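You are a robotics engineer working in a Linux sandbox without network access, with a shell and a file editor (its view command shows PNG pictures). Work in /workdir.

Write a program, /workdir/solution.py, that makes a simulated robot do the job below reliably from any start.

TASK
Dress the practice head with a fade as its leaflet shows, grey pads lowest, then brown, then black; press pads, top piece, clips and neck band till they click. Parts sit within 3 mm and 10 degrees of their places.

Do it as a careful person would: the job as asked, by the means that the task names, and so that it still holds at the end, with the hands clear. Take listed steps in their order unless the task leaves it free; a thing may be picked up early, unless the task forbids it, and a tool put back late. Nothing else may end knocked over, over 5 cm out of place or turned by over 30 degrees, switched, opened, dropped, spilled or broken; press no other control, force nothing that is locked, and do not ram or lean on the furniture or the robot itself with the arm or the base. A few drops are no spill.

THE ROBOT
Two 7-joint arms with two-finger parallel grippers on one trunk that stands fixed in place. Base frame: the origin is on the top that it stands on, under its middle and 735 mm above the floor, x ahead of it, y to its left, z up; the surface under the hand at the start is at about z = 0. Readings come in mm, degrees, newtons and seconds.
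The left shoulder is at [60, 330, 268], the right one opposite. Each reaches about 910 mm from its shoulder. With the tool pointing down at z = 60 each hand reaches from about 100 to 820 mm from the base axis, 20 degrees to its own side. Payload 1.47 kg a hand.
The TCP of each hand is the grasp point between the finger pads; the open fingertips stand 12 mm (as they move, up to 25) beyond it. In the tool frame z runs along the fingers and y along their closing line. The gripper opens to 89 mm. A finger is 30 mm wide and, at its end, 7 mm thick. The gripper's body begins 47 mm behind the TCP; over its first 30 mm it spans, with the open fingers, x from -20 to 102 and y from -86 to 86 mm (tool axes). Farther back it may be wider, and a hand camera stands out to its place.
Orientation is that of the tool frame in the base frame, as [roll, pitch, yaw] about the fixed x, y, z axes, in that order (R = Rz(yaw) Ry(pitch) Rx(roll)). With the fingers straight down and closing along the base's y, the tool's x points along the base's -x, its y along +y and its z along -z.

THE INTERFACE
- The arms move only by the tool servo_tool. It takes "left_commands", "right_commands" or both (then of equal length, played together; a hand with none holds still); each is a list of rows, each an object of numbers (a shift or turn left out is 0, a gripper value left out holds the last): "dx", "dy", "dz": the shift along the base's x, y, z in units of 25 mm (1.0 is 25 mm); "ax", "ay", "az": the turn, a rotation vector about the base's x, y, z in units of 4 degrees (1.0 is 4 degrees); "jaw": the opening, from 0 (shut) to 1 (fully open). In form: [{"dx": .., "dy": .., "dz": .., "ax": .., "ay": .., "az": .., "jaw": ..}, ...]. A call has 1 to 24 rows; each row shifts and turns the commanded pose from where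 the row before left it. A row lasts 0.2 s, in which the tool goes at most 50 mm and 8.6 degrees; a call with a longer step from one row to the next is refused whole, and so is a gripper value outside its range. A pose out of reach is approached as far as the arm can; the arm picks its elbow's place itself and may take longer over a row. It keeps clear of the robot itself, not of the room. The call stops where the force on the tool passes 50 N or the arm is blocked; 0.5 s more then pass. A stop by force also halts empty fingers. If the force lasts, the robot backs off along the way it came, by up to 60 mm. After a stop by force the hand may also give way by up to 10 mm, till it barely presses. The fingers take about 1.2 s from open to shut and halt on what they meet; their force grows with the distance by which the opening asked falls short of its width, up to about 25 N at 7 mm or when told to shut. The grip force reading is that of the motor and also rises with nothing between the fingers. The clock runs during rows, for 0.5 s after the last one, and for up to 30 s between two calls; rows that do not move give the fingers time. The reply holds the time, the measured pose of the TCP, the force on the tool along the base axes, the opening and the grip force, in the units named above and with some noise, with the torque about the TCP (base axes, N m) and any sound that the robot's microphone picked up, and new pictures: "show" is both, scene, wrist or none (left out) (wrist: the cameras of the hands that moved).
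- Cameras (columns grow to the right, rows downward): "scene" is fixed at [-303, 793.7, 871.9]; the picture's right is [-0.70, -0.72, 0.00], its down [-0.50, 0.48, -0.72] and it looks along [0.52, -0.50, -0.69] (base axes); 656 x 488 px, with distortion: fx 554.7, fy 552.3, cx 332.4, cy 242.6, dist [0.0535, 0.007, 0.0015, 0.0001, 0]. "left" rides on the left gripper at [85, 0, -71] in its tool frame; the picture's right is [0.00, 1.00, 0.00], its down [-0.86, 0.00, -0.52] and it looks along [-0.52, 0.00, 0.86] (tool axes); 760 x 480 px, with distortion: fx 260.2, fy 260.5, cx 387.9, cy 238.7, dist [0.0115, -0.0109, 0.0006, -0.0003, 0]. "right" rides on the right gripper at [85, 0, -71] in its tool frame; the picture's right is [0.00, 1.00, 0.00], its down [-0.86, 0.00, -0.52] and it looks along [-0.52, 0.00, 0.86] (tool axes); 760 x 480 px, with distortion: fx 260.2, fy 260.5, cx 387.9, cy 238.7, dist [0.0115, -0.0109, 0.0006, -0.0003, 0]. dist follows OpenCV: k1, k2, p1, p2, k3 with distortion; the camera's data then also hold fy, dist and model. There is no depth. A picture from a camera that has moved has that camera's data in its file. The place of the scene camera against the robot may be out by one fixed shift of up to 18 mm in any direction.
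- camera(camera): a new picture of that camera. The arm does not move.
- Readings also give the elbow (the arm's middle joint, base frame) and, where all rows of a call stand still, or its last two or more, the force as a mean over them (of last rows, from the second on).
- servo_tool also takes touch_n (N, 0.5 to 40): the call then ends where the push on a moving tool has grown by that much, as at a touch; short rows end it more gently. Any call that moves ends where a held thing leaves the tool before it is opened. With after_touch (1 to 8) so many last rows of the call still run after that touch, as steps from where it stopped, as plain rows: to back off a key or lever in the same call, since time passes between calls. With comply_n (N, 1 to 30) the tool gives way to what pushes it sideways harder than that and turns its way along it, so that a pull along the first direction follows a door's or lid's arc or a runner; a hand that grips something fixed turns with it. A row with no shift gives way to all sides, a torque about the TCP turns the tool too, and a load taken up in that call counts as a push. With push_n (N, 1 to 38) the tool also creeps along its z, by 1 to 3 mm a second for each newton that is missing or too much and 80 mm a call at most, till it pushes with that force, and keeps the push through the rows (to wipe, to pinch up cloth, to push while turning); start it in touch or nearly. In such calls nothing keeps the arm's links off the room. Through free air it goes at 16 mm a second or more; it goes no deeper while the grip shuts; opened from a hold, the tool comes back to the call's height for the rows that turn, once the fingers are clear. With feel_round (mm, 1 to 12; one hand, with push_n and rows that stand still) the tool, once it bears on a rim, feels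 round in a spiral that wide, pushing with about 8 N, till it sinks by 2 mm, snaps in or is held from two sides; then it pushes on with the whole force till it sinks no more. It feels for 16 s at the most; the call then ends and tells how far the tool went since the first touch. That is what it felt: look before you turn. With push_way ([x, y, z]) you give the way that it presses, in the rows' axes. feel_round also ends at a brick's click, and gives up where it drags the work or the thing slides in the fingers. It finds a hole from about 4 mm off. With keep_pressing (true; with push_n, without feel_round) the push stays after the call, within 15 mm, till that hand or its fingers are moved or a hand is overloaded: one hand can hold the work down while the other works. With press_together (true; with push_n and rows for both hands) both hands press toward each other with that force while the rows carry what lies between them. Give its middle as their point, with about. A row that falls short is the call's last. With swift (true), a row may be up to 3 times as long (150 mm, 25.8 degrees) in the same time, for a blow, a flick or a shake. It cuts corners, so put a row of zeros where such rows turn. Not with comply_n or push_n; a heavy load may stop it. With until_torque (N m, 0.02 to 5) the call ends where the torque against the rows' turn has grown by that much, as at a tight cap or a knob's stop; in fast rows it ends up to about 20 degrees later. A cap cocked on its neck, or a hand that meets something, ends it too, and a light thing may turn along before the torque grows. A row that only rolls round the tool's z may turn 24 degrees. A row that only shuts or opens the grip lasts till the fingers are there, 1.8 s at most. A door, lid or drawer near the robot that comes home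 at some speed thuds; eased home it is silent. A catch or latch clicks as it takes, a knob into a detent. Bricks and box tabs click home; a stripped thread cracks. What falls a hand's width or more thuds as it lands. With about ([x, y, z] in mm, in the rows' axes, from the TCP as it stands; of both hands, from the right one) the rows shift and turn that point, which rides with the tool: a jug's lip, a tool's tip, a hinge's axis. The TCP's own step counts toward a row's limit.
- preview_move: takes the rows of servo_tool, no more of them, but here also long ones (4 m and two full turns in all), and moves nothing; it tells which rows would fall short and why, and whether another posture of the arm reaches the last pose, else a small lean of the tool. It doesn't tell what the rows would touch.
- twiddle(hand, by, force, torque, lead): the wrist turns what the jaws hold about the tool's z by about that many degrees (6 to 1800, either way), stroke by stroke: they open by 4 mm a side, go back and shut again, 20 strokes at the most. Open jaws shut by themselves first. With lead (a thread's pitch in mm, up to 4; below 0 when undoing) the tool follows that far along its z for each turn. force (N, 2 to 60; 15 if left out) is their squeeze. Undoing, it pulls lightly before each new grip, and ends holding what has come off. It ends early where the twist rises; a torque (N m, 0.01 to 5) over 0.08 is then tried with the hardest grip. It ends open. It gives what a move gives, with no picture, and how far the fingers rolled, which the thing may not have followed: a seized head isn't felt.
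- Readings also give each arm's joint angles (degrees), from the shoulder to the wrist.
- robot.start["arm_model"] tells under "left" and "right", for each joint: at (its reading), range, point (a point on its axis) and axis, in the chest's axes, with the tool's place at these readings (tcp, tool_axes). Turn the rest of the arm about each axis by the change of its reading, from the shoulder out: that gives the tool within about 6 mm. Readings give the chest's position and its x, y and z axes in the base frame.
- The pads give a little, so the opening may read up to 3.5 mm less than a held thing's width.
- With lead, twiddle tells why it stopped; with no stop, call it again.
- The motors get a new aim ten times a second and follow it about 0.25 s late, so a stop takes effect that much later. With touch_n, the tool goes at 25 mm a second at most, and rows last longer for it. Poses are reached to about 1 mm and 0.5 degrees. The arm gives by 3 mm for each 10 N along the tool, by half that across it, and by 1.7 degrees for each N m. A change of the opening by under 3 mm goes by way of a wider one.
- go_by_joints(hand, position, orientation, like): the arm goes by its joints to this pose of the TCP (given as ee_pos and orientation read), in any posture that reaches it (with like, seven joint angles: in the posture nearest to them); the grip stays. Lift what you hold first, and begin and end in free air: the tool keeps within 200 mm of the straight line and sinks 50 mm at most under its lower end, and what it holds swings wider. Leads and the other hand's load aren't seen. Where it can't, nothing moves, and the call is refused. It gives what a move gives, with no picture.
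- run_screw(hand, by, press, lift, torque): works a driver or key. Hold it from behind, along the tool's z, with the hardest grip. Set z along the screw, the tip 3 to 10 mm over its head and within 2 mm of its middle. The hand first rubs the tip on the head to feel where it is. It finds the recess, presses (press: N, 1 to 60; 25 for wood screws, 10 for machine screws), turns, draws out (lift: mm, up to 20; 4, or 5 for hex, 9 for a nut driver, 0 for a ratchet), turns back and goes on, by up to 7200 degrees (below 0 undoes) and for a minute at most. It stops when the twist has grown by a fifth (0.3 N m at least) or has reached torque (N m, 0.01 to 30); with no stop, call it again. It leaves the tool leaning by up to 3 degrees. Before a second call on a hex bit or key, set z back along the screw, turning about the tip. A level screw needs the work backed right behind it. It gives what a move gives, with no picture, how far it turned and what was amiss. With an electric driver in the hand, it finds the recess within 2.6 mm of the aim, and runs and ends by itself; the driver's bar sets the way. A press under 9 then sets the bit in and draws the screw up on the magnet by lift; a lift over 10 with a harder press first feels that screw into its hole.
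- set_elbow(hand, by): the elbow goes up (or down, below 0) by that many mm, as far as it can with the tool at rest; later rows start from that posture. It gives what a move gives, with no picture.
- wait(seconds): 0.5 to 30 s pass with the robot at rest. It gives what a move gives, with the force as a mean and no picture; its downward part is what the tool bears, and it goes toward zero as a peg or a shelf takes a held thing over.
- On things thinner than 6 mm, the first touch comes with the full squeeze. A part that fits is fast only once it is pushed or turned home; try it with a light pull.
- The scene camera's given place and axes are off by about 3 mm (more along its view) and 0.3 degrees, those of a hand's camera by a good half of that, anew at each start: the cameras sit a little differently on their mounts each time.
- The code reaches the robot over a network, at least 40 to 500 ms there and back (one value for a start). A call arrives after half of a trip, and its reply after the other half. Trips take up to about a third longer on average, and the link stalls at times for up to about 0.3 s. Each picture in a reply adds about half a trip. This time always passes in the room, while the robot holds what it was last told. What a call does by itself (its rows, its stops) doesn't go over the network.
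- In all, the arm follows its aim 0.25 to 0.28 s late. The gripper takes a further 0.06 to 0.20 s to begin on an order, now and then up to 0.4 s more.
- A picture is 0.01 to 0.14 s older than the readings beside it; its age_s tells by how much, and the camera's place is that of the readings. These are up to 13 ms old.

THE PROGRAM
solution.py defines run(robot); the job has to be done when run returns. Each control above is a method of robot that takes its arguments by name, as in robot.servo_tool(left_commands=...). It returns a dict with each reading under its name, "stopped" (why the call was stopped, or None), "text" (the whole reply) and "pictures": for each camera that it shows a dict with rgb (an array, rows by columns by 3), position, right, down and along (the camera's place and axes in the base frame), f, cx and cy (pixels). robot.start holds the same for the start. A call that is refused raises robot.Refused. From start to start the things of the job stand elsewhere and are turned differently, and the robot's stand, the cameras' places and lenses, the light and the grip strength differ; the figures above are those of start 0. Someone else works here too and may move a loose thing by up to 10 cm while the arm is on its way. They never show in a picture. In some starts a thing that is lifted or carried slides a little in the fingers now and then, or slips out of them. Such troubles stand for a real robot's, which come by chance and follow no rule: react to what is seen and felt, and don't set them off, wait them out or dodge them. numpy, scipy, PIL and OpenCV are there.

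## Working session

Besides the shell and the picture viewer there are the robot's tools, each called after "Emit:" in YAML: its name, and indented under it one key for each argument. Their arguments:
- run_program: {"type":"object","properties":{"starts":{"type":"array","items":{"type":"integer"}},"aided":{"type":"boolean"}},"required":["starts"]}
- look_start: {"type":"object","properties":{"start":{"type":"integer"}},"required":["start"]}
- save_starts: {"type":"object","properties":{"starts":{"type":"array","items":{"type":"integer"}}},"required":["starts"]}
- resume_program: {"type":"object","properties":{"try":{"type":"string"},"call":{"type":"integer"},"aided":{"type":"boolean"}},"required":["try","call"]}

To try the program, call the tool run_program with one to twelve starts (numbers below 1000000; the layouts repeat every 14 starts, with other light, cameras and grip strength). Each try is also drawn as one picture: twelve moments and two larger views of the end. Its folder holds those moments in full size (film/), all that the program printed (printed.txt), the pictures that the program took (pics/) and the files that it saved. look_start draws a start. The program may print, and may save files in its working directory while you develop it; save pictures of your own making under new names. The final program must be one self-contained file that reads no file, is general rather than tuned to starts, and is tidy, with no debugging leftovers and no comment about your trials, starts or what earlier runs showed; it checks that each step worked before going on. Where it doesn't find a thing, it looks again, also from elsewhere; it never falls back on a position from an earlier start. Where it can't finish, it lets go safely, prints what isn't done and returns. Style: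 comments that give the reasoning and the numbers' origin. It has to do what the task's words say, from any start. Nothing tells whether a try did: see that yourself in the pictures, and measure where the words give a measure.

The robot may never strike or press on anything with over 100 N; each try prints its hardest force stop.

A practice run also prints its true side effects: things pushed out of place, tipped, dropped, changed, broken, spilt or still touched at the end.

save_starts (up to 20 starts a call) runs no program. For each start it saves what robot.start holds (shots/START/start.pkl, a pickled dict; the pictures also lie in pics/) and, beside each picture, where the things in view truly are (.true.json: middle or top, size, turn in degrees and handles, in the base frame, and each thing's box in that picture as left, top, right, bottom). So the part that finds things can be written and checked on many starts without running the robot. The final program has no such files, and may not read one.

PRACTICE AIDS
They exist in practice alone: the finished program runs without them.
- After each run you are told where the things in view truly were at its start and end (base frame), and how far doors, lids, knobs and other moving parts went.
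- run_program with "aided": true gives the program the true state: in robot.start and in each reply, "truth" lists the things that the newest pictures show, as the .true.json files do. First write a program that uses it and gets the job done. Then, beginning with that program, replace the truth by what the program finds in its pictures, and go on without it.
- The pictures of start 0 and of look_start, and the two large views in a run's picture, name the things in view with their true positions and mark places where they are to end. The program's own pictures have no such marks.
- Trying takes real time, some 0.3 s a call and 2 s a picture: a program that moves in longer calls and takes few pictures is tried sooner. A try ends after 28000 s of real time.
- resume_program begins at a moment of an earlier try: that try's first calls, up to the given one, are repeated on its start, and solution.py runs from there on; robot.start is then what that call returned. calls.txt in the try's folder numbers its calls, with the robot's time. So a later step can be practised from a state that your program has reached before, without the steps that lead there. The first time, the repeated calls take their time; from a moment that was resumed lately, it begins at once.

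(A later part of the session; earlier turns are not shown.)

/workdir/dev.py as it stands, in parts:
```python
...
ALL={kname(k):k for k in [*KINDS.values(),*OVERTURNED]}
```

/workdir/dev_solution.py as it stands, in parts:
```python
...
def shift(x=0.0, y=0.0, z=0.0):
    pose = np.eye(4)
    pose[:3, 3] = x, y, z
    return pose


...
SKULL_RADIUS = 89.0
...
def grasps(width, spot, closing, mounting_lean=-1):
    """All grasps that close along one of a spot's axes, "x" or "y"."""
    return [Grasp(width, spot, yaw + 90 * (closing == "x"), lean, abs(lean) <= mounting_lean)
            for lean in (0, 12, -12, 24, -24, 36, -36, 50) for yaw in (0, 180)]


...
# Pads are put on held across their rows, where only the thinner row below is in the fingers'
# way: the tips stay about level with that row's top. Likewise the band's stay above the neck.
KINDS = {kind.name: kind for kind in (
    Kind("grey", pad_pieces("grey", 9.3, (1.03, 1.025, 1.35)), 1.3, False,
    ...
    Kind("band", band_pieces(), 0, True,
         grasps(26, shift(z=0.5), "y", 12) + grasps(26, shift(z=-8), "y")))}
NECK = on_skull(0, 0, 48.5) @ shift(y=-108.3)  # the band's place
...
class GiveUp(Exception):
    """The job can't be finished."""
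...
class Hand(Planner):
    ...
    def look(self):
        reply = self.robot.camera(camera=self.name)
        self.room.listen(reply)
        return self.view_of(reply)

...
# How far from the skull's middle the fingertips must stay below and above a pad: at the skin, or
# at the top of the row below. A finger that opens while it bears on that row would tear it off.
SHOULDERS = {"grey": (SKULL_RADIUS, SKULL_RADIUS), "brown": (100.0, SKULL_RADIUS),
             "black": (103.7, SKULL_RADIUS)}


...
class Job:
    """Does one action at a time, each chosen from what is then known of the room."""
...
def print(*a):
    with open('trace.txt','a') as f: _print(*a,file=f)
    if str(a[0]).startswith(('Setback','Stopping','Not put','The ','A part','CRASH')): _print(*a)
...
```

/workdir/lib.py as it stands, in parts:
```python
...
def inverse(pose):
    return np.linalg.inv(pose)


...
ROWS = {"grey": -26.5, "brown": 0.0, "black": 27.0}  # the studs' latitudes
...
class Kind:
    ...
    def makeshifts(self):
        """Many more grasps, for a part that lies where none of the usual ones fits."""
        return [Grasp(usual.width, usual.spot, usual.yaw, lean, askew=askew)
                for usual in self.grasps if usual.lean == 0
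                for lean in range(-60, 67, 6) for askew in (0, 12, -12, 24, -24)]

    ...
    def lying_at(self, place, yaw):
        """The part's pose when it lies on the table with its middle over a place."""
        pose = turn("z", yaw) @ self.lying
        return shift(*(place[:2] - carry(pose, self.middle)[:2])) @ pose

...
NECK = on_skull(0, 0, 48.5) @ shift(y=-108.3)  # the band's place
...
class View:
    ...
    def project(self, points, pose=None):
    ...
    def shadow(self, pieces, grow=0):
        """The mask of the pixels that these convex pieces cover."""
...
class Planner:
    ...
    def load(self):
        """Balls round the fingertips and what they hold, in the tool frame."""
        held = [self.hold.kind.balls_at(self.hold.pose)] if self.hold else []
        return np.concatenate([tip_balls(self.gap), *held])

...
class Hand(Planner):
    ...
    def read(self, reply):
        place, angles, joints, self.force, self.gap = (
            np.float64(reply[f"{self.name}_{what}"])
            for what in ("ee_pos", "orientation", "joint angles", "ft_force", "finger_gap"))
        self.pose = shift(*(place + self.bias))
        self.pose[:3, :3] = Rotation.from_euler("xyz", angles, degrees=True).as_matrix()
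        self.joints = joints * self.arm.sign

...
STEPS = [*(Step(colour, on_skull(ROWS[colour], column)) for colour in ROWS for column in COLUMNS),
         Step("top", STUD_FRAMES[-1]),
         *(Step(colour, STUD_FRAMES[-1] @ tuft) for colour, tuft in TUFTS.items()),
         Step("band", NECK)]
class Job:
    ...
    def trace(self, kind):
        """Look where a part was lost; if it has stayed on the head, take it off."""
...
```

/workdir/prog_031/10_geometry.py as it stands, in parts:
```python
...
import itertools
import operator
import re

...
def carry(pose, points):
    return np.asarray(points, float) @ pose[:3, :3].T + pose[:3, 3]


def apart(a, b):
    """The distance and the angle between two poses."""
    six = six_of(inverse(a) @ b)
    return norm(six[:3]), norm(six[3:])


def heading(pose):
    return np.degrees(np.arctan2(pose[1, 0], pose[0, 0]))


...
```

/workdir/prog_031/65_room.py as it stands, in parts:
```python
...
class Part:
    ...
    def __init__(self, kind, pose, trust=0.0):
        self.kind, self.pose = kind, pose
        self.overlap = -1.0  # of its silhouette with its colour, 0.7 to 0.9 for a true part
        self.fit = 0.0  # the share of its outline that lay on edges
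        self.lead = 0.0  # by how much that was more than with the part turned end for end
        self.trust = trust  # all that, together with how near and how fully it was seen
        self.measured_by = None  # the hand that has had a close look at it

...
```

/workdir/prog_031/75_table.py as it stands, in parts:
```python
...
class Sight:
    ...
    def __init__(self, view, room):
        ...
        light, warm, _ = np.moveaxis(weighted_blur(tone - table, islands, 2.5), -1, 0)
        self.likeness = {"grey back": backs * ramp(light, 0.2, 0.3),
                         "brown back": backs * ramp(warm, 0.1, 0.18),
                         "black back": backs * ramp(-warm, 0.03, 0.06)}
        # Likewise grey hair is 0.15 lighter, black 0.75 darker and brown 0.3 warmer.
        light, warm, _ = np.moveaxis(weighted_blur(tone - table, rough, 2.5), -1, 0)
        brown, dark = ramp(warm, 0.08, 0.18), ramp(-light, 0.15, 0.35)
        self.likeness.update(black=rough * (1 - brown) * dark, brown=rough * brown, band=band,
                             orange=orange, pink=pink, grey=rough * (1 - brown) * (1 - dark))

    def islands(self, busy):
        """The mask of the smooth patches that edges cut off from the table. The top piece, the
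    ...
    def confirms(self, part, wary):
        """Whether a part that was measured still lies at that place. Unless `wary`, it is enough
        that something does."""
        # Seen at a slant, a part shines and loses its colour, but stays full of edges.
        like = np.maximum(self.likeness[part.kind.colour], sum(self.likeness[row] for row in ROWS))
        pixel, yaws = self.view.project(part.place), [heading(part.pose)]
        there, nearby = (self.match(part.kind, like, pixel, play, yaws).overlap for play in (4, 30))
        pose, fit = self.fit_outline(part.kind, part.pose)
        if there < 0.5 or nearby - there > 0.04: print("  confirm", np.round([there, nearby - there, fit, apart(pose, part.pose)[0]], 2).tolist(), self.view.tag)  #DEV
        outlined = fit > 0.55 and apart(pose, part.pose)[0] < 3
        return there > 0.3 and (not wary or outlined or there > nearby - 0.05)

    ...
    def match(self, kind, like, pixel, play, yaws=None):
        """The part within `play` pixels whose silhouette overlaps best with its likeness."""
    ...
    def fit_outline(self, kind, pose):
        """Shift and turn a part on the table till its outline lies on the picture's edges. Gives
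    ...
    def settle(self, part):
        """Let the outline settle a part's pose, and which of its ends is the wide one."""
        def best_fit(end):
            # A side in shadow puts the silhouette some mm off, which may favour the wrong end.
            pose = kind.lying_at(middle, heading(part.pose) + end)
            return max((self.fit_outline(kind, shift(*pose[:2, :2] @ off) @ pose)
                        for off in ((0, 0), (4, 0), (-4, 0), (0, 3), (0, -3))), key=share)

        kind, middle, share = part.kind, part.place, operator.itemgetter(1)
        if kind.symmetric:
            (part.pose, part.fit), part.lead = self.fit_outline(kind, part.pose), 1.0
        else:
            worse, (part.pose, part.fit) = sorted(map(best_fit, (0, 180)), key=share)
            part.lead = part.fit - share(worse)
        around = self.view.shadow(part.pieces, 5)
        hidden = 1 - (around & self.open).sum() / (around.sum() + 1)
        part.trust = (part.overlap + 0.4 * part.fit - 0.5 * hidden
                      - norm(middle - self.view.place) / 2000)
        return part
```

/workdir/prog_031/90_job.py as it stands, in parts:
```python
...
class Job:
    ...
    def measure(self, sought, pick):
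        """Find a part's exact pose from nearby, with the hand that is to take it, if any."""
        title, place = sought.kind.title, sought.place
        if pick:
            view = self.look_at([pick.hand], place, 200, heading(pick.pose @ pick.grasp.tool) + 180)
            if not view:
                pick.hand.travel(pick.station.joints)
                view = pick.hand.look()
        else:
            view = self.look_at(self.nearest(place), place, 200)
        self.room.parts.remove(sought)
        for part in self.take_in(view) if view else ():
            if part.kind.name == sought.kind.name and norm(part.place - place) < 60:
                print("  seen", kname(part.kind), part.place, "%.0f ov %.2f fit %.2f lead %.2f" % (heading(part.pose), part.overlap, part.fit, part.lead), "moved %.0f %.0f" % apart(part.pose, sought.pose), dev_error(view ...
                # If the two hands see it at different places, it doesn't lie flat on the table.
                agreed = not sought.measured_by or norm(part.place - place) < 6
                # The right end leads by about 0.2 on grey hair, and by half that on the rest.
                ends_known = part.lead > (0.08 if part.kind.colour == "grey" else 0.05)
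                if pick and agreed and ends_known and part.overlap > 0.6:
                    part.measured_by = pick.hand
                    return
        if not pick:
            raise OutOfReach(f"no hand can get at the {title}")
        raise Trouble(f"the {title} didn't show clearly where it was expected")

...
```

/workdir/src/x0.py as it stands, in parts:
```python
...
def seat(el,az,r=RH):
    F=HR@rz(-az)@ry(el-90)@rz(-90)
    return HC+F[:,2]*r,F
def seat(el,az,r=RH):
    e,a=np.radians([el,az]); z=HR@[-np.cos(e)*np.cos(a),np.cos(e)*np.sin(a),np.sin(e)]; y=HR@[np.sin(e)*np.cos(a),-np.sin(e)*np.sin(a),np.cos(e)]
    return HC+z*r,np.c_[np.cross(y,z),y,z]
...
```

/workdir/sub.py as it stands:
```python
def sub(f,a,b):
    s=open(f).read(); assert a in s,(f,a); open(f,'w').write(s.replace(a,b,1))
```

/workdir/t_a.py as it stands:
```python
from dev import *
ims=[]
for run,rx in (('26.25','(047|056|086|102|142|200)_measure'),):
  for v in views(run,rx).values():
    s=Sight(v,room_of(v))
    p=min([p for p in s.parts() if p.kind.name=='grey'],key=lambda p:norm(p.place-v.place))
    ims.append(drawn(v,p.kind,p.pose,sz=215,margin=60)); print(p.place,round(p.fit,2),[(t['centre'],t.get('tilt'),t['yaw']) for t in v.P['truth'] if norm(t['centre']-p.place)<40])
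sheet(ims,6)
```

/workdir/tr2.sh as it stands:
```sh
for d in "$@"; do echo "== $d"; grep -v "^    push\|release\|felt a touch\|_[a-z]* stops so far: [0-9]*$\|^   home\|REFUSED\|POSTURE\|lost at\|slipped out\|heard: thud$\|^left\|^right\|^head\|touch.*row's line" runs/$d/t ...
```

View /workdir/v/a.jpg

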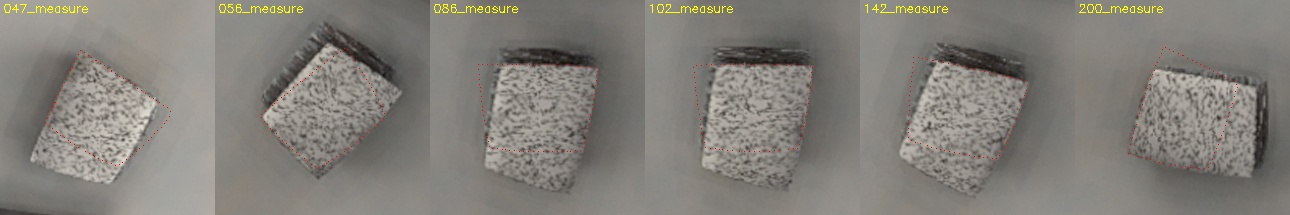

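```bash
cd /workdir && python3 - <<'E'
from sub import sub
f='prog/75_table.py'
s=open(f).read()
i=s.index('        def best_fit(end):'); j=s.index('        around = self.view.shadow(part.pieces, 5)')
s=s[:i]+'''        kind, middle, starts = part.kind, part.place, [part.pose]
        if not kind.symmetric:
            # A side in shadow looks black and so may a shadow itself. Either puts the silhouette
            # off and may favour the wrong end, so the fit begins from several poses.
            if kind.colour in ROWS:
                starts.append(self.match(kind, self.hair, self.view.project(middle), 12).pose)
            starts = [kind.lying_at(carry(pose, kind.middle + (x, y, 0)), heading(pose) + end)
                      for pose in starts for end in (0, 180)
                      for x, y in ((0, 0), (4, 0), (-4, 0), (0, 3), (0, -3))]
        fits = [self.fit_outline(kind, start) for start in starts]
        part.pose, part.fit = max(fits, key=lambda found: found[1])
        part.lead = min((part.fit - fit for pose, fit in fits if apart(pose, part.pose)[1] > 45),
                        default=1.0)
'''+s[j:]
open(f,'w').write(s)
sub(f,'''orange=orange, pink=pink, grey=rough * (1 - brown) * (1 - dark))
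''','''orange=orange, pink=pink, grey=rough * (1 - brown) * (1 - dark))
        self.hair = rough  # of whatever colour
''')
sub(f,'like = np.maximum(self.likeness[part.kind.colour], sum(self.likeness[row] for row in ROWS))','like = np.maximum(self.likeness[part.kind.colour], self.hair)')
sub('prog/10_geometry.py','import operator\n','')
sub('prog/90_job.py','''                # The right end leads by about 0.2 on grey hair, and by half that on the rest.
                ends_known = part.lead > (0.08 if part.kind.colour == "grey" else 0.05)
                if pick and agreed and ends_known and part.overlap > 0.6:
''','''                # Grey hair shows its outline best: about 0.8 of it fits, with a lead of 0.2.
                fit, lead = (0.58, 0.07) if part.kind.colour == "grey" else (0, 0.05)
                if pick and agreed and part.overlap > 0.6 and part.fit >= fit and part.lead > lead:
''')
sub('prog/65_room.py','with the part turned end for end','with the part turned another way')
E
grep -n "def apart" -A5 prog/10_geometry.py; sh build.sh; sed -i "s/(('26.25'.*,):/(('31.61','(104|109|116)_measure'),('31.63','(049|107|110|113)_measure'),('30.49','07[69]_meas')):/; s/print(p.place,round(p.fit,2).*/print(p.place,round(heading(p.pose)),round(p.fit,2),round(p.lead,2))/" t_a.py; python3 t_a.py; cat t_s3.py | head -30
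```

```text
62:def apart(a, b):
63-    """The distance and the angle between two poses."""
64-    six = six_of(inverse(a) @ b)
65-    return norm(six[:3]), norm(six[3:])
66-
67-
[ 158.69 -283.51    7.57] -157 0.7 0.07
[ 159.86 -283.98    7.57] -158 0.54 0.12
[ 158.69 -283.67    7.57] -157 0.68 0.1
[591.43  31.24   7.57] -8 0.69 0.06
[350.19 -33.49   7.57] 141 0.71 0.16
[350.15 -33.15   7.57] 141 0.7 0.13
[350.47 -33.51   7.57] 141 0.7 0.16
[350.61 -33.48   7.57] 142 0.69 0.13
[350.26 -33.6    7.57] 141 0.59 0.08
from dev import *
import sys
ims=[]
for arg in sys.argv[2:]:
    run,rx=arg.split(':'); sc=[]
    for v in views(run,rx).values():
        head=v.P['head']; kind=STEPS[min(v.P['step'],12)].kind
        if head is None or kind.name not in ROWS: continue
        p=carry(head,[0,0,200]); up=v.place-p; u=v.project(p)
        if up[2]<.75*norm(up) or not(120<u[0]<640 and 80<u[1]<330): continue
        worn=[q for s in STEPS[:v.P['step']] for q in carry(head@s.seat,s.kind.pieces)]
        if v.P['hold']: worn+=list(carry(v.tool@v.P['hold'][2],ALL[v.P['hold'][0]].pieces))
        t=time.time(); f=spot_stray(v,head,kind,worn); sc.append(round(float(v.dev),2))
        if f is not None: ims.append(drawn(v,kind,head@f,sz=240,text='%s %s %.2f'%(run,v.tag,v.dev),margin=150))
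    print(run,sorted(sc)[::-1][:int(sys.argv[1])],'%.2f'%(time.time()-t))
if ims: sheet(ims[:12],6)
```

```bash
cd /workdir && for r in 64 65; do sh tr2.sh 031_start$r | grep -v "^ haul" | sed -n '/seen band/,$p'; done;  sh tr2.sh 031_start59 | grep -v "^ haul" | sed -n '/seen brown/,/seen top/p'; sh tr2.sh 031_start52 | grep -v "^ haul" | grep -B4 -A3 '^!'
```

```text
 seen band [ 319.7 -194.3 28.3] 168 ov 0.96 fit 0.81 lead 1.00 moved 2 0 429_measure
band left RELAY w 26 lean 50 merit -37 [ 319.7 -194.3 28.3] #429
 aside -19.0
 # 443 go_by_joints stopped (left hand): the held thing left the tool; the commanded pose is now the measured one
!the left arm stopped: stopped (left hand): the held thing left the tool; the commanded pose is now the measured one.
 seen band/side [ 274.3 -116.4 12.6] 138 ov 0.62 fit 0.40 lead 0.35 moved 9 1 462_measure
 seen band/side [ 274.7 -117.5 12.6] 137 ov 0.62 fit 0.42 lead 0.33 moved 2 1 470_measure
band/side right RELAY w 7 lean -36 merit -44 [ 274.7 -117.5 12.6] #470
 confirm [0.79, 0.21, 0.47, 4.61] 474_pick_up
!the neck band is no longer where it was.
 seen band/side [ 278.8 -118.4 12.6] 135 ov 0.75 fit 0.54 lead 0.51 moved 5 2 479_measure
band/side right RELAY w 7 lean -36 merit -46 [ 278.8 -118.4 12.6] #479
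 confirm [0.79, 0.23, 0.44, 2.45] 483_pick_up
 meeting -12 26
 slid [ -4.4 -0. -0.8 -0.2 -13.5 -0.6] 0.24 0.15 48 500_turn_over
 aside -21.0
!the neck band touched something above the table.
 aside -15.0
 slid [ 0.1 -0. 0.3 -0.2 -1.9 -0.9] 0.71 0.55 37 517_put_down
 seen band [377.8 200.6 28.3] 88 ov 0.85 fit 0.75 lead 1.00 moved 2 2 526_measure
band left direct w 26 lean 0 merit -21 [377.8 200.6 28.3] #526
 # 545 servo_tool heard: pop
The head is dressed.
 seen band [ 330.3 -436.2 28.3] 136 ov 0.85 fit 0.85 lead 1.00 moved 3 1 453_measure
band right direct w 26 lean -12 merit -34 [ 330.3 -436.2 28.3] #453
 # 463 go_by_joints stopped (right hand): the held thing left the tool; the commanded pose is now the measured one
 seen band/over [173.1 -29.6 28.3] 145 ov 0.73 fit 0.52 lead 1.00 moved 50 7 473_measure
band/over left RELAY w 26 lean 12 merit -27 [173.1 -29.6 28.3] #473
 confirm [0.84, 0.17, 0.44, 2.19] 478_pick_up
!the neck band is no longer where it was.
 seen band [159.4 -19.1 28.3] 153 ov 0.75 fit 0.53 lead 1.00 moved 50 8 483_measure
band left direct w 26 lean 0 merit -17 [159.4 -19.1 28.3] #483
 gap 0.3 26
 short 2.842170943040401e-14 gap 0.3
!the fingers didn't get hold of the neck band.
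 seen band/over [177.7 -31.5 28.3] 146 ov 0.70 fit 0.56 lead 1.00 moved 52 7 496_measure
band/over left RELAY w 26 lean 12 merit -29 [177.7 -31.5 28.3] #496
 confirm [0.91, 0.08, 0.42, 0.38] 501_pick_up
 meeting -12 26
 slid [-4.4 0.1 -2.4 -0.2 -0.3 0.1] 0.67 0.51 23 512_turn_over
 aside -27.0
!the neck band touched something above the table.
 aside -17.0
 # 527 go_by_joints stopped (right hand): the held thing left the tool; the commanded pose is now the measured one
 seen band/over [306.9 114.6 28.3] 167 ov 0.89 fit 0.82 lead 1.00 moved 2 0 542_measure
band/over right RELAY w 26 lean -12 merit -12 [306.9 114.6 28.3] #542
 meeting -12 26
 aside -28.0
 slid [-4.7 -0.2 0.8 0.2 -4.4 0.7] 0.75 0.05 34 573_put_down
 seen band [281.7 221.9 28.3] 91 ov 0.82 fit 0.86 lead 1.00 moved 3 179 584_measure
band right direct w 26 lean 0 merit -19 [281.7 221.9 28.3] #584
 slid [-0.6 0.5 0.8 0.9 0.6 0.3] 0.84 0.78 40 600_set_on
The head is dressed.
 seen brown [273.1 245.1 9.9] 105 ov 0.89 fit 0.56 lead 1.00 moved 0 1 143_measure
brown right direct w 47 lean 12 merit -22 [273.1 245.1 9.9] #143
 seen brown [ 194. -102.8 9.9] 91 ov 0.86 fit 0.48 lead 1.00 moved 1 1 172_measure
brown left direct w 47 lean 0 merit -13 [ 194. -102.8 9.9] #172
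 slid [-0.4 0.1 -2.7 -3.1 -0.2 0.3] 0.51 -0.01 53 183_carry_to
!the brown pad has slid too deep into the fingers.
 aside -19.0
 slid [ 3. 0.3 -3.9 -4. -4.5 0.1] 0.2 0.12 53 190_put_down
 # 192 servo_tool stopped in row 8 (left hand): the held thing left the tool; the commanded pose is now the measured one
 seen brown [ 260.4 -168. 9.9] 10 ov 0.88 fit 0.62 lead 1.00 moved 4 2 207_measure
brown left direct w 47 lean 0 merit -14 [ 260.4 -168. 9.9] #207
 slid [-0.1 0.1 -2. -2.9 -0.2 0.4] 0.36 0.06 62 219_carry_to
 seen brown [378. 178.9 9.9] 70 ov 0.89 fit 0.49 lead 1.00 moved 1 0 234_measure
brown left direct w 47 lean 0 merit -40 [378. 178.9 9.9] #234
 seen black [396.5 276.6 10.3] -75 ov 0.86 fit 0.43 lead 0.04 moved 1 1 266_measure
!the black pad didn't show clearly where it was expected.
 seen black [396.7 276.8 10.3] -76 ov 0.89 fit 0.59 lead 0.16 moved 0 0 269_measure
black left direct w 48.5 lean 0 merit -12 [396.7 276.8 10.3] #269
 slid [-0.4 0.3 -0.7 -1.8 -0.3 0.6] 0.45 0.17 62 282_carry_to
 seen black [ 278.6 -288.1 10.3] -77 ov 0.87 fit 0.55 lead 0.11 moved 1 1 297_measure
black left direct w 48.5 lean 0 merit -20 [ 278.6 -288.1 10.3] #297
 slid [-0.1 0.5 -1.6 -3.1 -0.1 -0. ] 0.52 0.06 61 310_carry_to
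!the black pad has slid too deep into the fingers.
 aside -29.0
 seen black [358.2 237.9 10.3] 87 ov 0.87 fit 0.62 lead 0.22 moved 3 3 329_measure
black right direct w 48.5 lean 0 merit -18 [358.2 237.9 10.3] #329
 slid [-0.2 0.5 -1.4 -2.7 -0.3 0.6] 0.33 0.06 63 339_carry_to
 seen black [328.1 378.2 10.3] -66 ov 0.86 fit 0.59 lead 0.15 moved 2 1 355_measure
black left RELAY w 48.5 lean 0 merit -11 [328.1 378.2 10.3] #355
 aside -27.0
 seen black [281.4 219. 10.3] -87 ov 0.86 fit 0.56 lead 0.15 moved 2 3 378_measure
black right direct w 48.5 lean 0 merit -19 [281.4 219. 10.3] #378
 slid [-0.4 -0.2 -1.2 2.8 -0.1 -0.5] 0.48 0.04 59 392_carry_to
 seen top [527.9 225.4 23.6] -72 ov 0.91 fit 0.68 lead 0.30 moved 1 1 409_measure
grey left direct w 43 lean 12 merit -50 [422.6 346.8 7.6] #26
 seen grey [ 169.8 -134.3 7.6] -69 ov 0.89 fit 0.82 lead 0.22 moved 2 1 048_measure
grey left direct w 43 lean 0 merit -38 [ 169.8 -134.3 7.6] #48
 confirm [0.0, 0.21, 0.0, 0.0] 053_pick_up
!the grey pad is no longer where it was.
grey left direct w 43 lean 0 merit -46 [ 169.8 -134.3 7.6] #55
!the grey pad didn't show clearly where it was expected.
 seen grey [153.5 -69.2 7.6] -65 ov 0.87 fit 0.82 lead 0.20 moved 1 1 062_measure
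grey left direct w 43 lean 12 merit -38 [153.5 -69.2 7.6] #62
 seen grey [ 377.5 -198.5 7.6] -124 ov 0.88 fit 0.75 lead 0.26 moved 1 1 085_measure
--
 seen black [ 290.8 -195.7 10.3] -109 ov 0.86 fit 0.66 lead 0.15 moved 1 1 309_measure
black left RELAY w 48.5 lean -12 merit -11 [ 290.8 -195.7 10.3] #309
 gap 40.5 48.5
 short 8.038873388460929e-14 gap 40.5
!the fingers didn't get hold of the black pad.
 seen black [ 300.6 -197.9 10.3] -108 ov 0.88 fit 0.60 lead 0.19 moved 10 1 326_measure
black right RELAY w 48.5 lean -12 merit -21 [ 300.6 -197.9 10.3] #326
 aside -17.0
```

```bash
cd /workdir && tail -22 runs/031_start64/trace.txt | cut -c1-160; grep -c "pop" runs/031*/trace.txt; grep -h "NO ROUTE\|POSTURE\|REFUSED" runs/031*/trace.txt | cut -c1-110 | sort | uniq -c | sort -rn | head -20; grep -h -B6 -A10 "heard: pop" runs/030_start46/trace.txt | cut -c1-150
```

```text
band/side right RELAY w 7 lean -36 cost 22 merit -46 [ 278.8 -118.4   12.6] t 1053.1 call 479
  confirm [0.79, 0.23, 0.44, 2.45] 483_pick_up
  meeting -12 26 (array([ 60.3, -19.7, -31.6, 132.5,  60.3,  48.6,  51.5]), array([ 16.5, -24.1, -10.3, 130.1, -62.2,  93.4,  35.4]))
    REFUSED 490 go_by_joints it found no way there; nothing moved [ 73. -38. -50. 135.  -4.   9.  12.] [ 557. -152.  447.]
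    REFUSED 491 go_by_joints it found no way there; nothing moved [ 78. -35. -65. 136. -56.  -7. -31.] [ 571. -160.  423.]
  slid [ -4.4  -0.   -0.8  -0.2 -13.5  -0.6] 0.24 0.15 48 500_turn_over
  aside -21.0
  haul (-11, -1, 9)
Setback: the neck band touched something above the table.
  aside -15.0
  haul (-5, -1, 7)
  slid [ 0.1 -0.   0.3 -0.2 -1.9 -0.9] 0.71 0.55 37 517_put_down
band left direct w 26 lean 0 cost 0 merit -28 [380.  200.   28.3] t 1156.5 call 521
  seen band [377.8 200.6  28.3] 88 ov 0.85 fit 0.75 lead 1.00 moved 2 2  526_measure
band left direct w 26 lean 0 cost 0 merit -21 [377.8 200.6  28.3] t 1165.8 call 526
  haul (-20, -10, 11)
    push 6.6 -2.7N fast 13 [0.6 0.3] [1.6 0.6]
    release p=[ 0.7 -0.3  0.6] F=[ 1.5 -0.2 -2.5] gap=26.0
    # 545 servo_tool heard: pop
    push 6.2 -0.3N fast 13 [0.5 0.8] [-0.2 -0.4]
   home 0.2
The head is dressed.
runs/031_start52/trace.txt:1
runs/031_start53/trace.txt:0
runs/031_start56/trace.txt:0
runs/031_start57/trace.txt:0
runs/031_start58/trace.txt:0
runs/031_start59/trace.txt:0
runs/031_start60/trace.txt:0
runs/031_start61/trace.txt:0
runs/031_start62/trace.txt:0
runs/031_start63/trace.txt:0
runs/031_start64/trace.txt:2
runs/031_start65/trace.txt:0
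      3 POSTURE [112.5 -57.6 -30.5 144.  -47.3  91.6   5. ] [117.8 -60.4 -32.5 143.5 -49.7  95.4   7.6]
      2 POSTURE [-103.6  -55.8   43.1  149.1   60.2  127.5    3.5] [-109.   -59.2   45.7  148.1   60.9  132.1    0.6]
      1 POSTURE [120.6 -39.4 -49.4 144.6 -56.5  84.6  37.8] [125.7 -43.5 -52.5 144.1 -59.   88.8  40. ]
      1 POSTURE [114.1 -72.3 -32.4 148.5 -50.5 112.4   0.7] [119.5 -76.1 -33.5 148.2 -52.2 117.    4. ]
      1 POSTURE [112.5 -57.6 -30.5 144.  -47.4  91.6   4.9] [117.8 -60.4 -32.5 143.5 -49.7  95.4   7.6]
      1 POSTURE [-99.1 -71.5  41.5 155.   68.8 137.3  10.4] [-94.8 -68.6  40.  155.4  68.1 133.   12.6]
      1 POSTURE [-97.8 -79.5  72.9 149.3  59.3 112.2 -77.9] [-96.8 -74.5  73.1 149.5  57.6 108.2 -76. ]
      1 POSTURE [-86.  -75.6  67.  154.8  62.   86.4   9.7] [-88.5 -80.2  67.2 154.2  64.   90.9   7.7]
      1 POSTURE [-159.2   29.6  112.   152.   155.4  -54.7 -127.9] [-164.3   24.1  114.   151.4  160.7  -52.8 -136. ]
      1 POSTURE [-136.4  -24.5   57.5  150.5   50.6   60.6 -133.2] [-141.8  -29.1   62.1  150.3   54.2   64.2 -136. ]
      1 POSTURE [-131.1  -71.1   70.4  151.5   67.1  127.   -21.5] [-133.8  -77.4   70.8  150.7   68.4  132.7  -24. ]
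      1 POSTURE [-128.7  -38.5   45.5  159.6   38.3   65.7 -153. ] [-134.3  -42.6   51.   159.    42.7   69.1 -156.4]
      1 POSTURE [-126.    32.4  125.   152.6  160.3  -59.6 -124.6] [-133.8   27.8  129.3  152.3  164.9  -57.9 -132. ]
      1 POSTURE [-104.1   25.4  112.7  150.8  160.8  -52.3 -128.8] [-109.8   20.3  115.7  150.4  166.1  -50.9 -136. ]
      1 POSTURE [-103.5  -55.7   43.1  149.1   60.3  127.4    3.6] [-109.   -59.2   45.7  148.1   60.9  132.1    0.6]
      1 POSTURE [ 57.9 -42.8  40.  137.9 -93.   41.6 -28.6] [ 36.9 -58.9  47.6 138.2 -80.4  20.8 -30.4]
      1 POSTURE [ 131.4   44.4 -159.5  158.3  -74.6   13.8   81.5] [ 138.    42.9 -164.9  157.9  -79.1   18.    84. ]
      1 POSTURE [ -61.4 -101.5   92.6  147.7 -150.   -57.5  -70.2] [ -60.6 -110.4   89.6  149.  -143.2  -61.9  -80. ]
      1 POSTURE [ -19.5  -66.3   45.2  151.3   48.2  101.1 -143.7] [ -24.2  -70.8   46.9  150.7   50.4  105.7 -146.7]
      1 POSTURE [  59.1   96.5 -112.1  155.    64.   102.5 -138.3] [  57.1  101.1 -112.6  154.7   65.4  106.9 -140. ]
    push 5.3 1.7N fast 0 [-0.2  0.3] [-1.5 -2.5]
    push 4.5 2.7N fast 0 [-0.4  0.3] [-3.5 -1.2]
    push 4.4 4.3N fast 0 [-0.4  0.3] [-4.6 -1.5]
    push 3.7 4.2N fast 0 [-0.4  0.3] [-3.  -2.7]
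    push 3.7 7.7N fast 1 [-0.4  0.3] [-4.6 -1.6]
    release p=[ 0.5  0.2 -0.5] F=[ 2.1 -2.6  2.1] gap=43.0
    # 53 servo_tool heard: pop
    push 6.1 -0.6N fast 1 [1.3 0. ] [ 0.3 -0.1]
   home 0.1
grey left direct w 43 lean 0 cost 0 merit -50 [547.2 -67.3   7.6] t 122.5 call 58
  seen grey [545.6 -66.7   7.6] -140 ov 0.84 fit 0.85 lead 0.29 moved 2 0 ERR [-1.4  0.6] -0 066_measure
grey left direct w 43 lean 0 cost 0 merit -42 [545.6 -66.7   7.6] t 138.7 call 66
  haul (-25, -13, 17)
    push 4.9 1.0N fast 2 [-0.3 -0.2] [-1.  -0.2]
    release p=[ 0.3 -0.2  0.2] F=[0.4 0.3 0.6] gap=42.8
grey left RELAY w 43 lean -12 cost 7 merit -17 [  33.1 -178.8    7.6] t 176.7 call 90
  seen grey [  37.  -179.2    7.6] 48 ov 0.87 fit 0.83 lead 0.29 moved 4 1 ERR [ 1.2 -1.8] -1 104_measure
```

```bash
cd /workdir && for d in runs/02[0-9]* runs/03[01]*; do [ -f $d/trace.txt ] || continue; if grep -q -i "DROP" $d/trace.txt; then f=FORCED; else f=""; fi; s=$(grep -o "the [a-z ]* slipped out" $d/trace.txt | awk '{printf "%s ",$2}'); n=$(grep -c "^  slid" $d/trace.txt); [ -z "$f" ] && echo "${d#runs/} slid=$n : $s"; done | awk '{printf "%s | ", $0} NR%3==0{print ""}'; cat src/drop3.py | head -30
```

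```text
020_start10 slid=0 :  | 020_start12 slid=2 :  | 025_start21 slid=0 :  | 
025_start23 slid=5 : neck  | 025_start25 slid=10 : black  | 025_start27 slid=1 :  | 
026_start23 slid=9 : black neck  | 026_start25 slid=0 : grey  | 026_start27 slid=0 :  | 
026_start28 slid=0 :  | 028_start32 slid=6 :  | 029_start1 slid=1 :  | 
029_start10 slid=1 :  | 030_start42 slid=5 : brown top top  | 030_start43 slid=3 : black  | 
030_start44 slid=0 :  | 030_start45 slid=2 :  | 030_start46 slid=0 :  | 
030_start47 slid=2 :  | 030_start48 slid=1 :  | 030_start49 slid=1 :  | 
030_start50 slid=3 : grey neck  | 030_start51 slid=1 :  | 030_start54 slid=0 : grey  | 
030_start55 slid=6 : grey black  | 031_start52 slid=1 :  | 031_start53 slid=2 :  | 
031_start56 slid=0 :  | 031_start57 slid=1 :  | 031_start58 slid=0 :  | 
031_start59 slid=9 : brown pink  | 031_start60 slid=1 :  | 031_start61 slid=0 :  | 
031_start62 slid=0 :  | 031_start63 slid=2 : grey grey neck neck neck  | 031_start64 slid=4 : neck  | 
031_start65 slid=7 : neck neck  | 
RNG=np.random.default_rng(); DROPPED=set()
def drop(hand,where):
    DROPPED.add(len(hand.robot.job.done))
    print('The test drops the',hand.hold.kind.title,where,'at',hand.pose[:3,3].round(),'tilt %.0f'%np.degrees(np.arccos((hand.pose@hand.hold.pose)[2,2])),'call',hand.robot.n)
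    hand.grip(hand.gap+6); hand.grip(0); hand.check_hold()
def due(hand,p): return hand.hold and len(hand.robot.job.done) not in DROPPED and RNG.random()<p
_bring=Hand.bring
def bring(self,station):
    if due(self,PWAY):
        self.other.park(); haul=self.haul(self.here,station,self.gap,self.load())
        if haul:
            P=haul.postures[:RNG.integers(1,len(haul.postures))]
            all(self.go(stop) for stop in self.straightened(P)); drop(self,'on the way')
    _bring(self,station)
Hand.bring=bring
_move=Hand.move
def move(self,*stages,**kw):
    if sys._getframe(1).f_code.co_name=='set_on' and len(stages)==2 and stages[1][1]==15 and due(self,{4:.3,7:.5,12:.5}.get(len(self.robot.job.done),PHEAD)):
        a,b=stages[0][0],stages[1][0]; _move(self,(shift(*(b-a)[:3,3]*RNG.uniform(0,2.2))@a,15)); drop(self,'over the head')
    return _move(self,*stages,**kw)
Hand.move=move
_dress=Job.dress
def dress(self):
    while True:
        try: return _dress(self)
        except GiveUp as e:
            step=self.to_do[0]; print('The test SKIPS',step.kind.title,e); self.done.append(step); self.room.fast+=1
            self.setbacks,self.searches,self.snags,self.room.missed=0,0,[],set(); self.dare(False)
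Job.dress=dress
```

```bash
cd /workdir && cat > t_sl.py <<'E'
from dev import *
import os
print(NECK[:3,2],[round(np.degrees(np.arccos(s.seat[2,2]))) for s in STEPS])
R=collections.defaultdict(list); N=collections.Counter(); SL=collections.Counter()
for d in sorted(glob.glob('runs/02[5-9]*')+glob.glob('runs/03*')):
    tr=open(d+'/trace.txt').read(); L={P['name']:P for P in pickle.load(open(d+'/log.pkl','rb'))}
    def key(P):
        n,first,pose,tag=P['hold']; k=ALL[n]; g=min([*k.grasps,*k.makeshifts()],key=lambda g:sum(apart(g.tool,inverse(first)))); return n,g.width,round(g.spot[2,3],1)
    seen={}
    for P in L.values():
        if P['hold'] and P['hold'][3] not in seen: seen[P['hold'][3]]=key(P); N[key(P)+(P['name'][4:],)]+=1
    for m in re.finditer(r'slid \[(.*?)\] (\S+) (\S+) \d+ (\S+)',tr):
        P=L[m[4]]; x=np.array(m[1].split(),float)
        if float(m[2])>float(m[3])+.15: R[seen[P['hold'][3]]].append(x)
for k in sorted(N): print(k,N[k],end='; ')
print()
for k in sorted(R): A=np.array(R[k]); print(k,len(A),'z',np.sort(A[:,2]).round(1),'x',np.sort(abs(A[:,0]))[-4:])
E
python3 t_sl.py | sed 's/np.float64//g'
```

```text
[-0.37 -0.    0.93] [61, 48, 61, 43, 22, 43, 34, 5, 34, 42, 42, 42, 22]
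('band', 26, (-8.0), '_put_down') 3; ('band', 26, (-8.0), 'put_down') 9; ('band', 26, (0.5), '_carry_to') 2; ('band', 26, (0.5), 'carry_to') 47; ('band', 26, (0.5), 'put_down') 3; ('band/over', 26, (5.0), '_turn_over') 1; ('band/over', 26, (5.0), 'turn_over') 5; ('band/side', 7, (-8.0), '_turn_over') 2; ('band/side', 7, (-8.0), 'turn_over') 4; ('black', 48.5, (1.0), 'put_down') 15; ('black', 48.5, (10.5), 'carry_to') 174; ('black', 48.5, (10.5), 'put_down') 20; ('black', 62, (0.0), 'put_down') 15; ('black/over', 48.5, (-15.4), 'turn_over') 4; ('black/over', 62, (-15.4), 'turn_over') 3; ('brown', 47, (0.0), 'put_down') 11; ('brown', 47, (7.0), 'carry_to') 181; ('brown', 47, (7.0), 'put_down') 9; ('brown', 63, (-1.0), 'put_down') 29; ('brown/over', 63, (-13.4), 'turn_over') 4; ('grey', 43, (-1.0), 'carry_to') 173; ('grey', 43, (-1.0), 'put_down') 16; ('grey', 58, (-1.5), 'put_down') 11; ('grey/over', 43, (-9.8), 'turn_over') 4; ('grey/over', 58, (-9.8), 'turn_over') 1; ('orange', 17, (-5.0), '_carry_to') 1; ('orange', 17, (-5.0), 'carry_to') 50; ('orange', 17, (-5.0), 'put_down') 2; ('orange', 42, (-6.0), 'put_down') 3; ('orange/side', 42, (-5.0), 'turn_over') 2; ('pink', 17, (-5.0), '_carry_to') 1; ('pink', 17, (-5.0), 'carry_to') 45; ('pink', 17, (-5.0), 'put_down') 8; ('pink', 42, (-6.0), 'put_down') 2; ('pink/side', 42, (-5.0), 'put_down') 2; ('pink/side', 42, (-5.0), 'turn_over') 4; ('top', 50, (17.0), '_carry_to') 1; ('top', 50, (17.0), 'carry_to') 49; ('top', 50, (17.0), 'put_down') 10; 
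('band', 26, (-8.0)) 2 z [0.3 0.8] x [0.1 4.7]
('band/over', 26, (5.0)) 1 z [-2.4] x [4.4]
('black', 48.5, (10.5)) 13 z [-2.3 -2.2 -2.2 -1.7 -1.6 -1.4 -1.4 -1.2 -1.1 -1.  -0.8 -0.8 -0.7] x [0.4 0.5 0.5 0.6]
('black', 62, (0.0)) 1 z [0.3] x [0.4]
('brown', 47, (7.0)) 16 z [-5.6 -2.9 -2.7 -2.7 -2.1 -2.1 -2.  -1.9 -1.4 -1.4 -1.3 -1.2 -1.2 -0.6 -0.6 -0.1] x [0.4 0.5 0.6 0.6]
('brown', 63, (-1.0)) 3 z [-2.6 -2.1 -1.9] x [0.4 0.5 1. ]
('grey', 43, (-1.0)) 9 z [-4.7 -2.5 -2.1 -2.  -1.8 -1.5 -1.3 -1.3 -0.9] x [1.  1.1 1.3 1.4]
('grey/over', 43, (-9.8)) 1 z [5.7] x [0.4]
('orange', 17, (-5.0)) 3 z [0.4 1.5 1.6] x [0.1 0.9 1.8]
('pink', 17, (-5.0)) 4 z [-0.1  0.6  0.7  2.7] x [0.  1.1 1.3 1.4]
('top', 50, (17.0)) 2 z [3.2 4.6] x [1.9 2.3]
```

```bash
cd /workdir && python3 - <<'E'
from sub import sub
sub('prog/25_parts.py','grasps(26, shift(z=0.5), "y", 12)','grasps(26, shift(z=-3), "y", 12)')
sub('prog/25_parts.py','''# way: the tips stay about level with that row's top. Likewise the band's stay above the neck.
''','''# way: the tips stay about level with that row's top. On the band they reach 3 mm beyond its inner
# face, since it would drop out of a shallower grip as soon as it slid.
''')
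sub('prog/85_handle.py','''             "black": (103.7, SKULL_RADIUS)}
''','''             "black": (103.7, SKULL_RADIUS), "band": (SKULL_RADIUS + 1, SKULL_RADIUS + 1)}
''')
sub('prog/85_handle.py','''would tear it off.
''','''would tear it off.
# Beside the band, the neck stands 1 mm higher than a skull would.
''')
E
sh build.sh; grep -n "^SKULL_RADIUS" prog/*; cat > src/bandonly.py <<'E'
STEPS.insert(0,STEPS.pop())
_adv=Job.advance
def adv(self,step):
    if self.done:
        v=self.hands[0].look(); raise GiveUp('test')
    _adv(self,step)
Job.advance=adv
E
cat dev_solution.py src/bandonly.py > solution.py; python3 -c "import solution"
```

```text
prog/20_shapes.py:9:SKULL_RADIUS = 89.0
```

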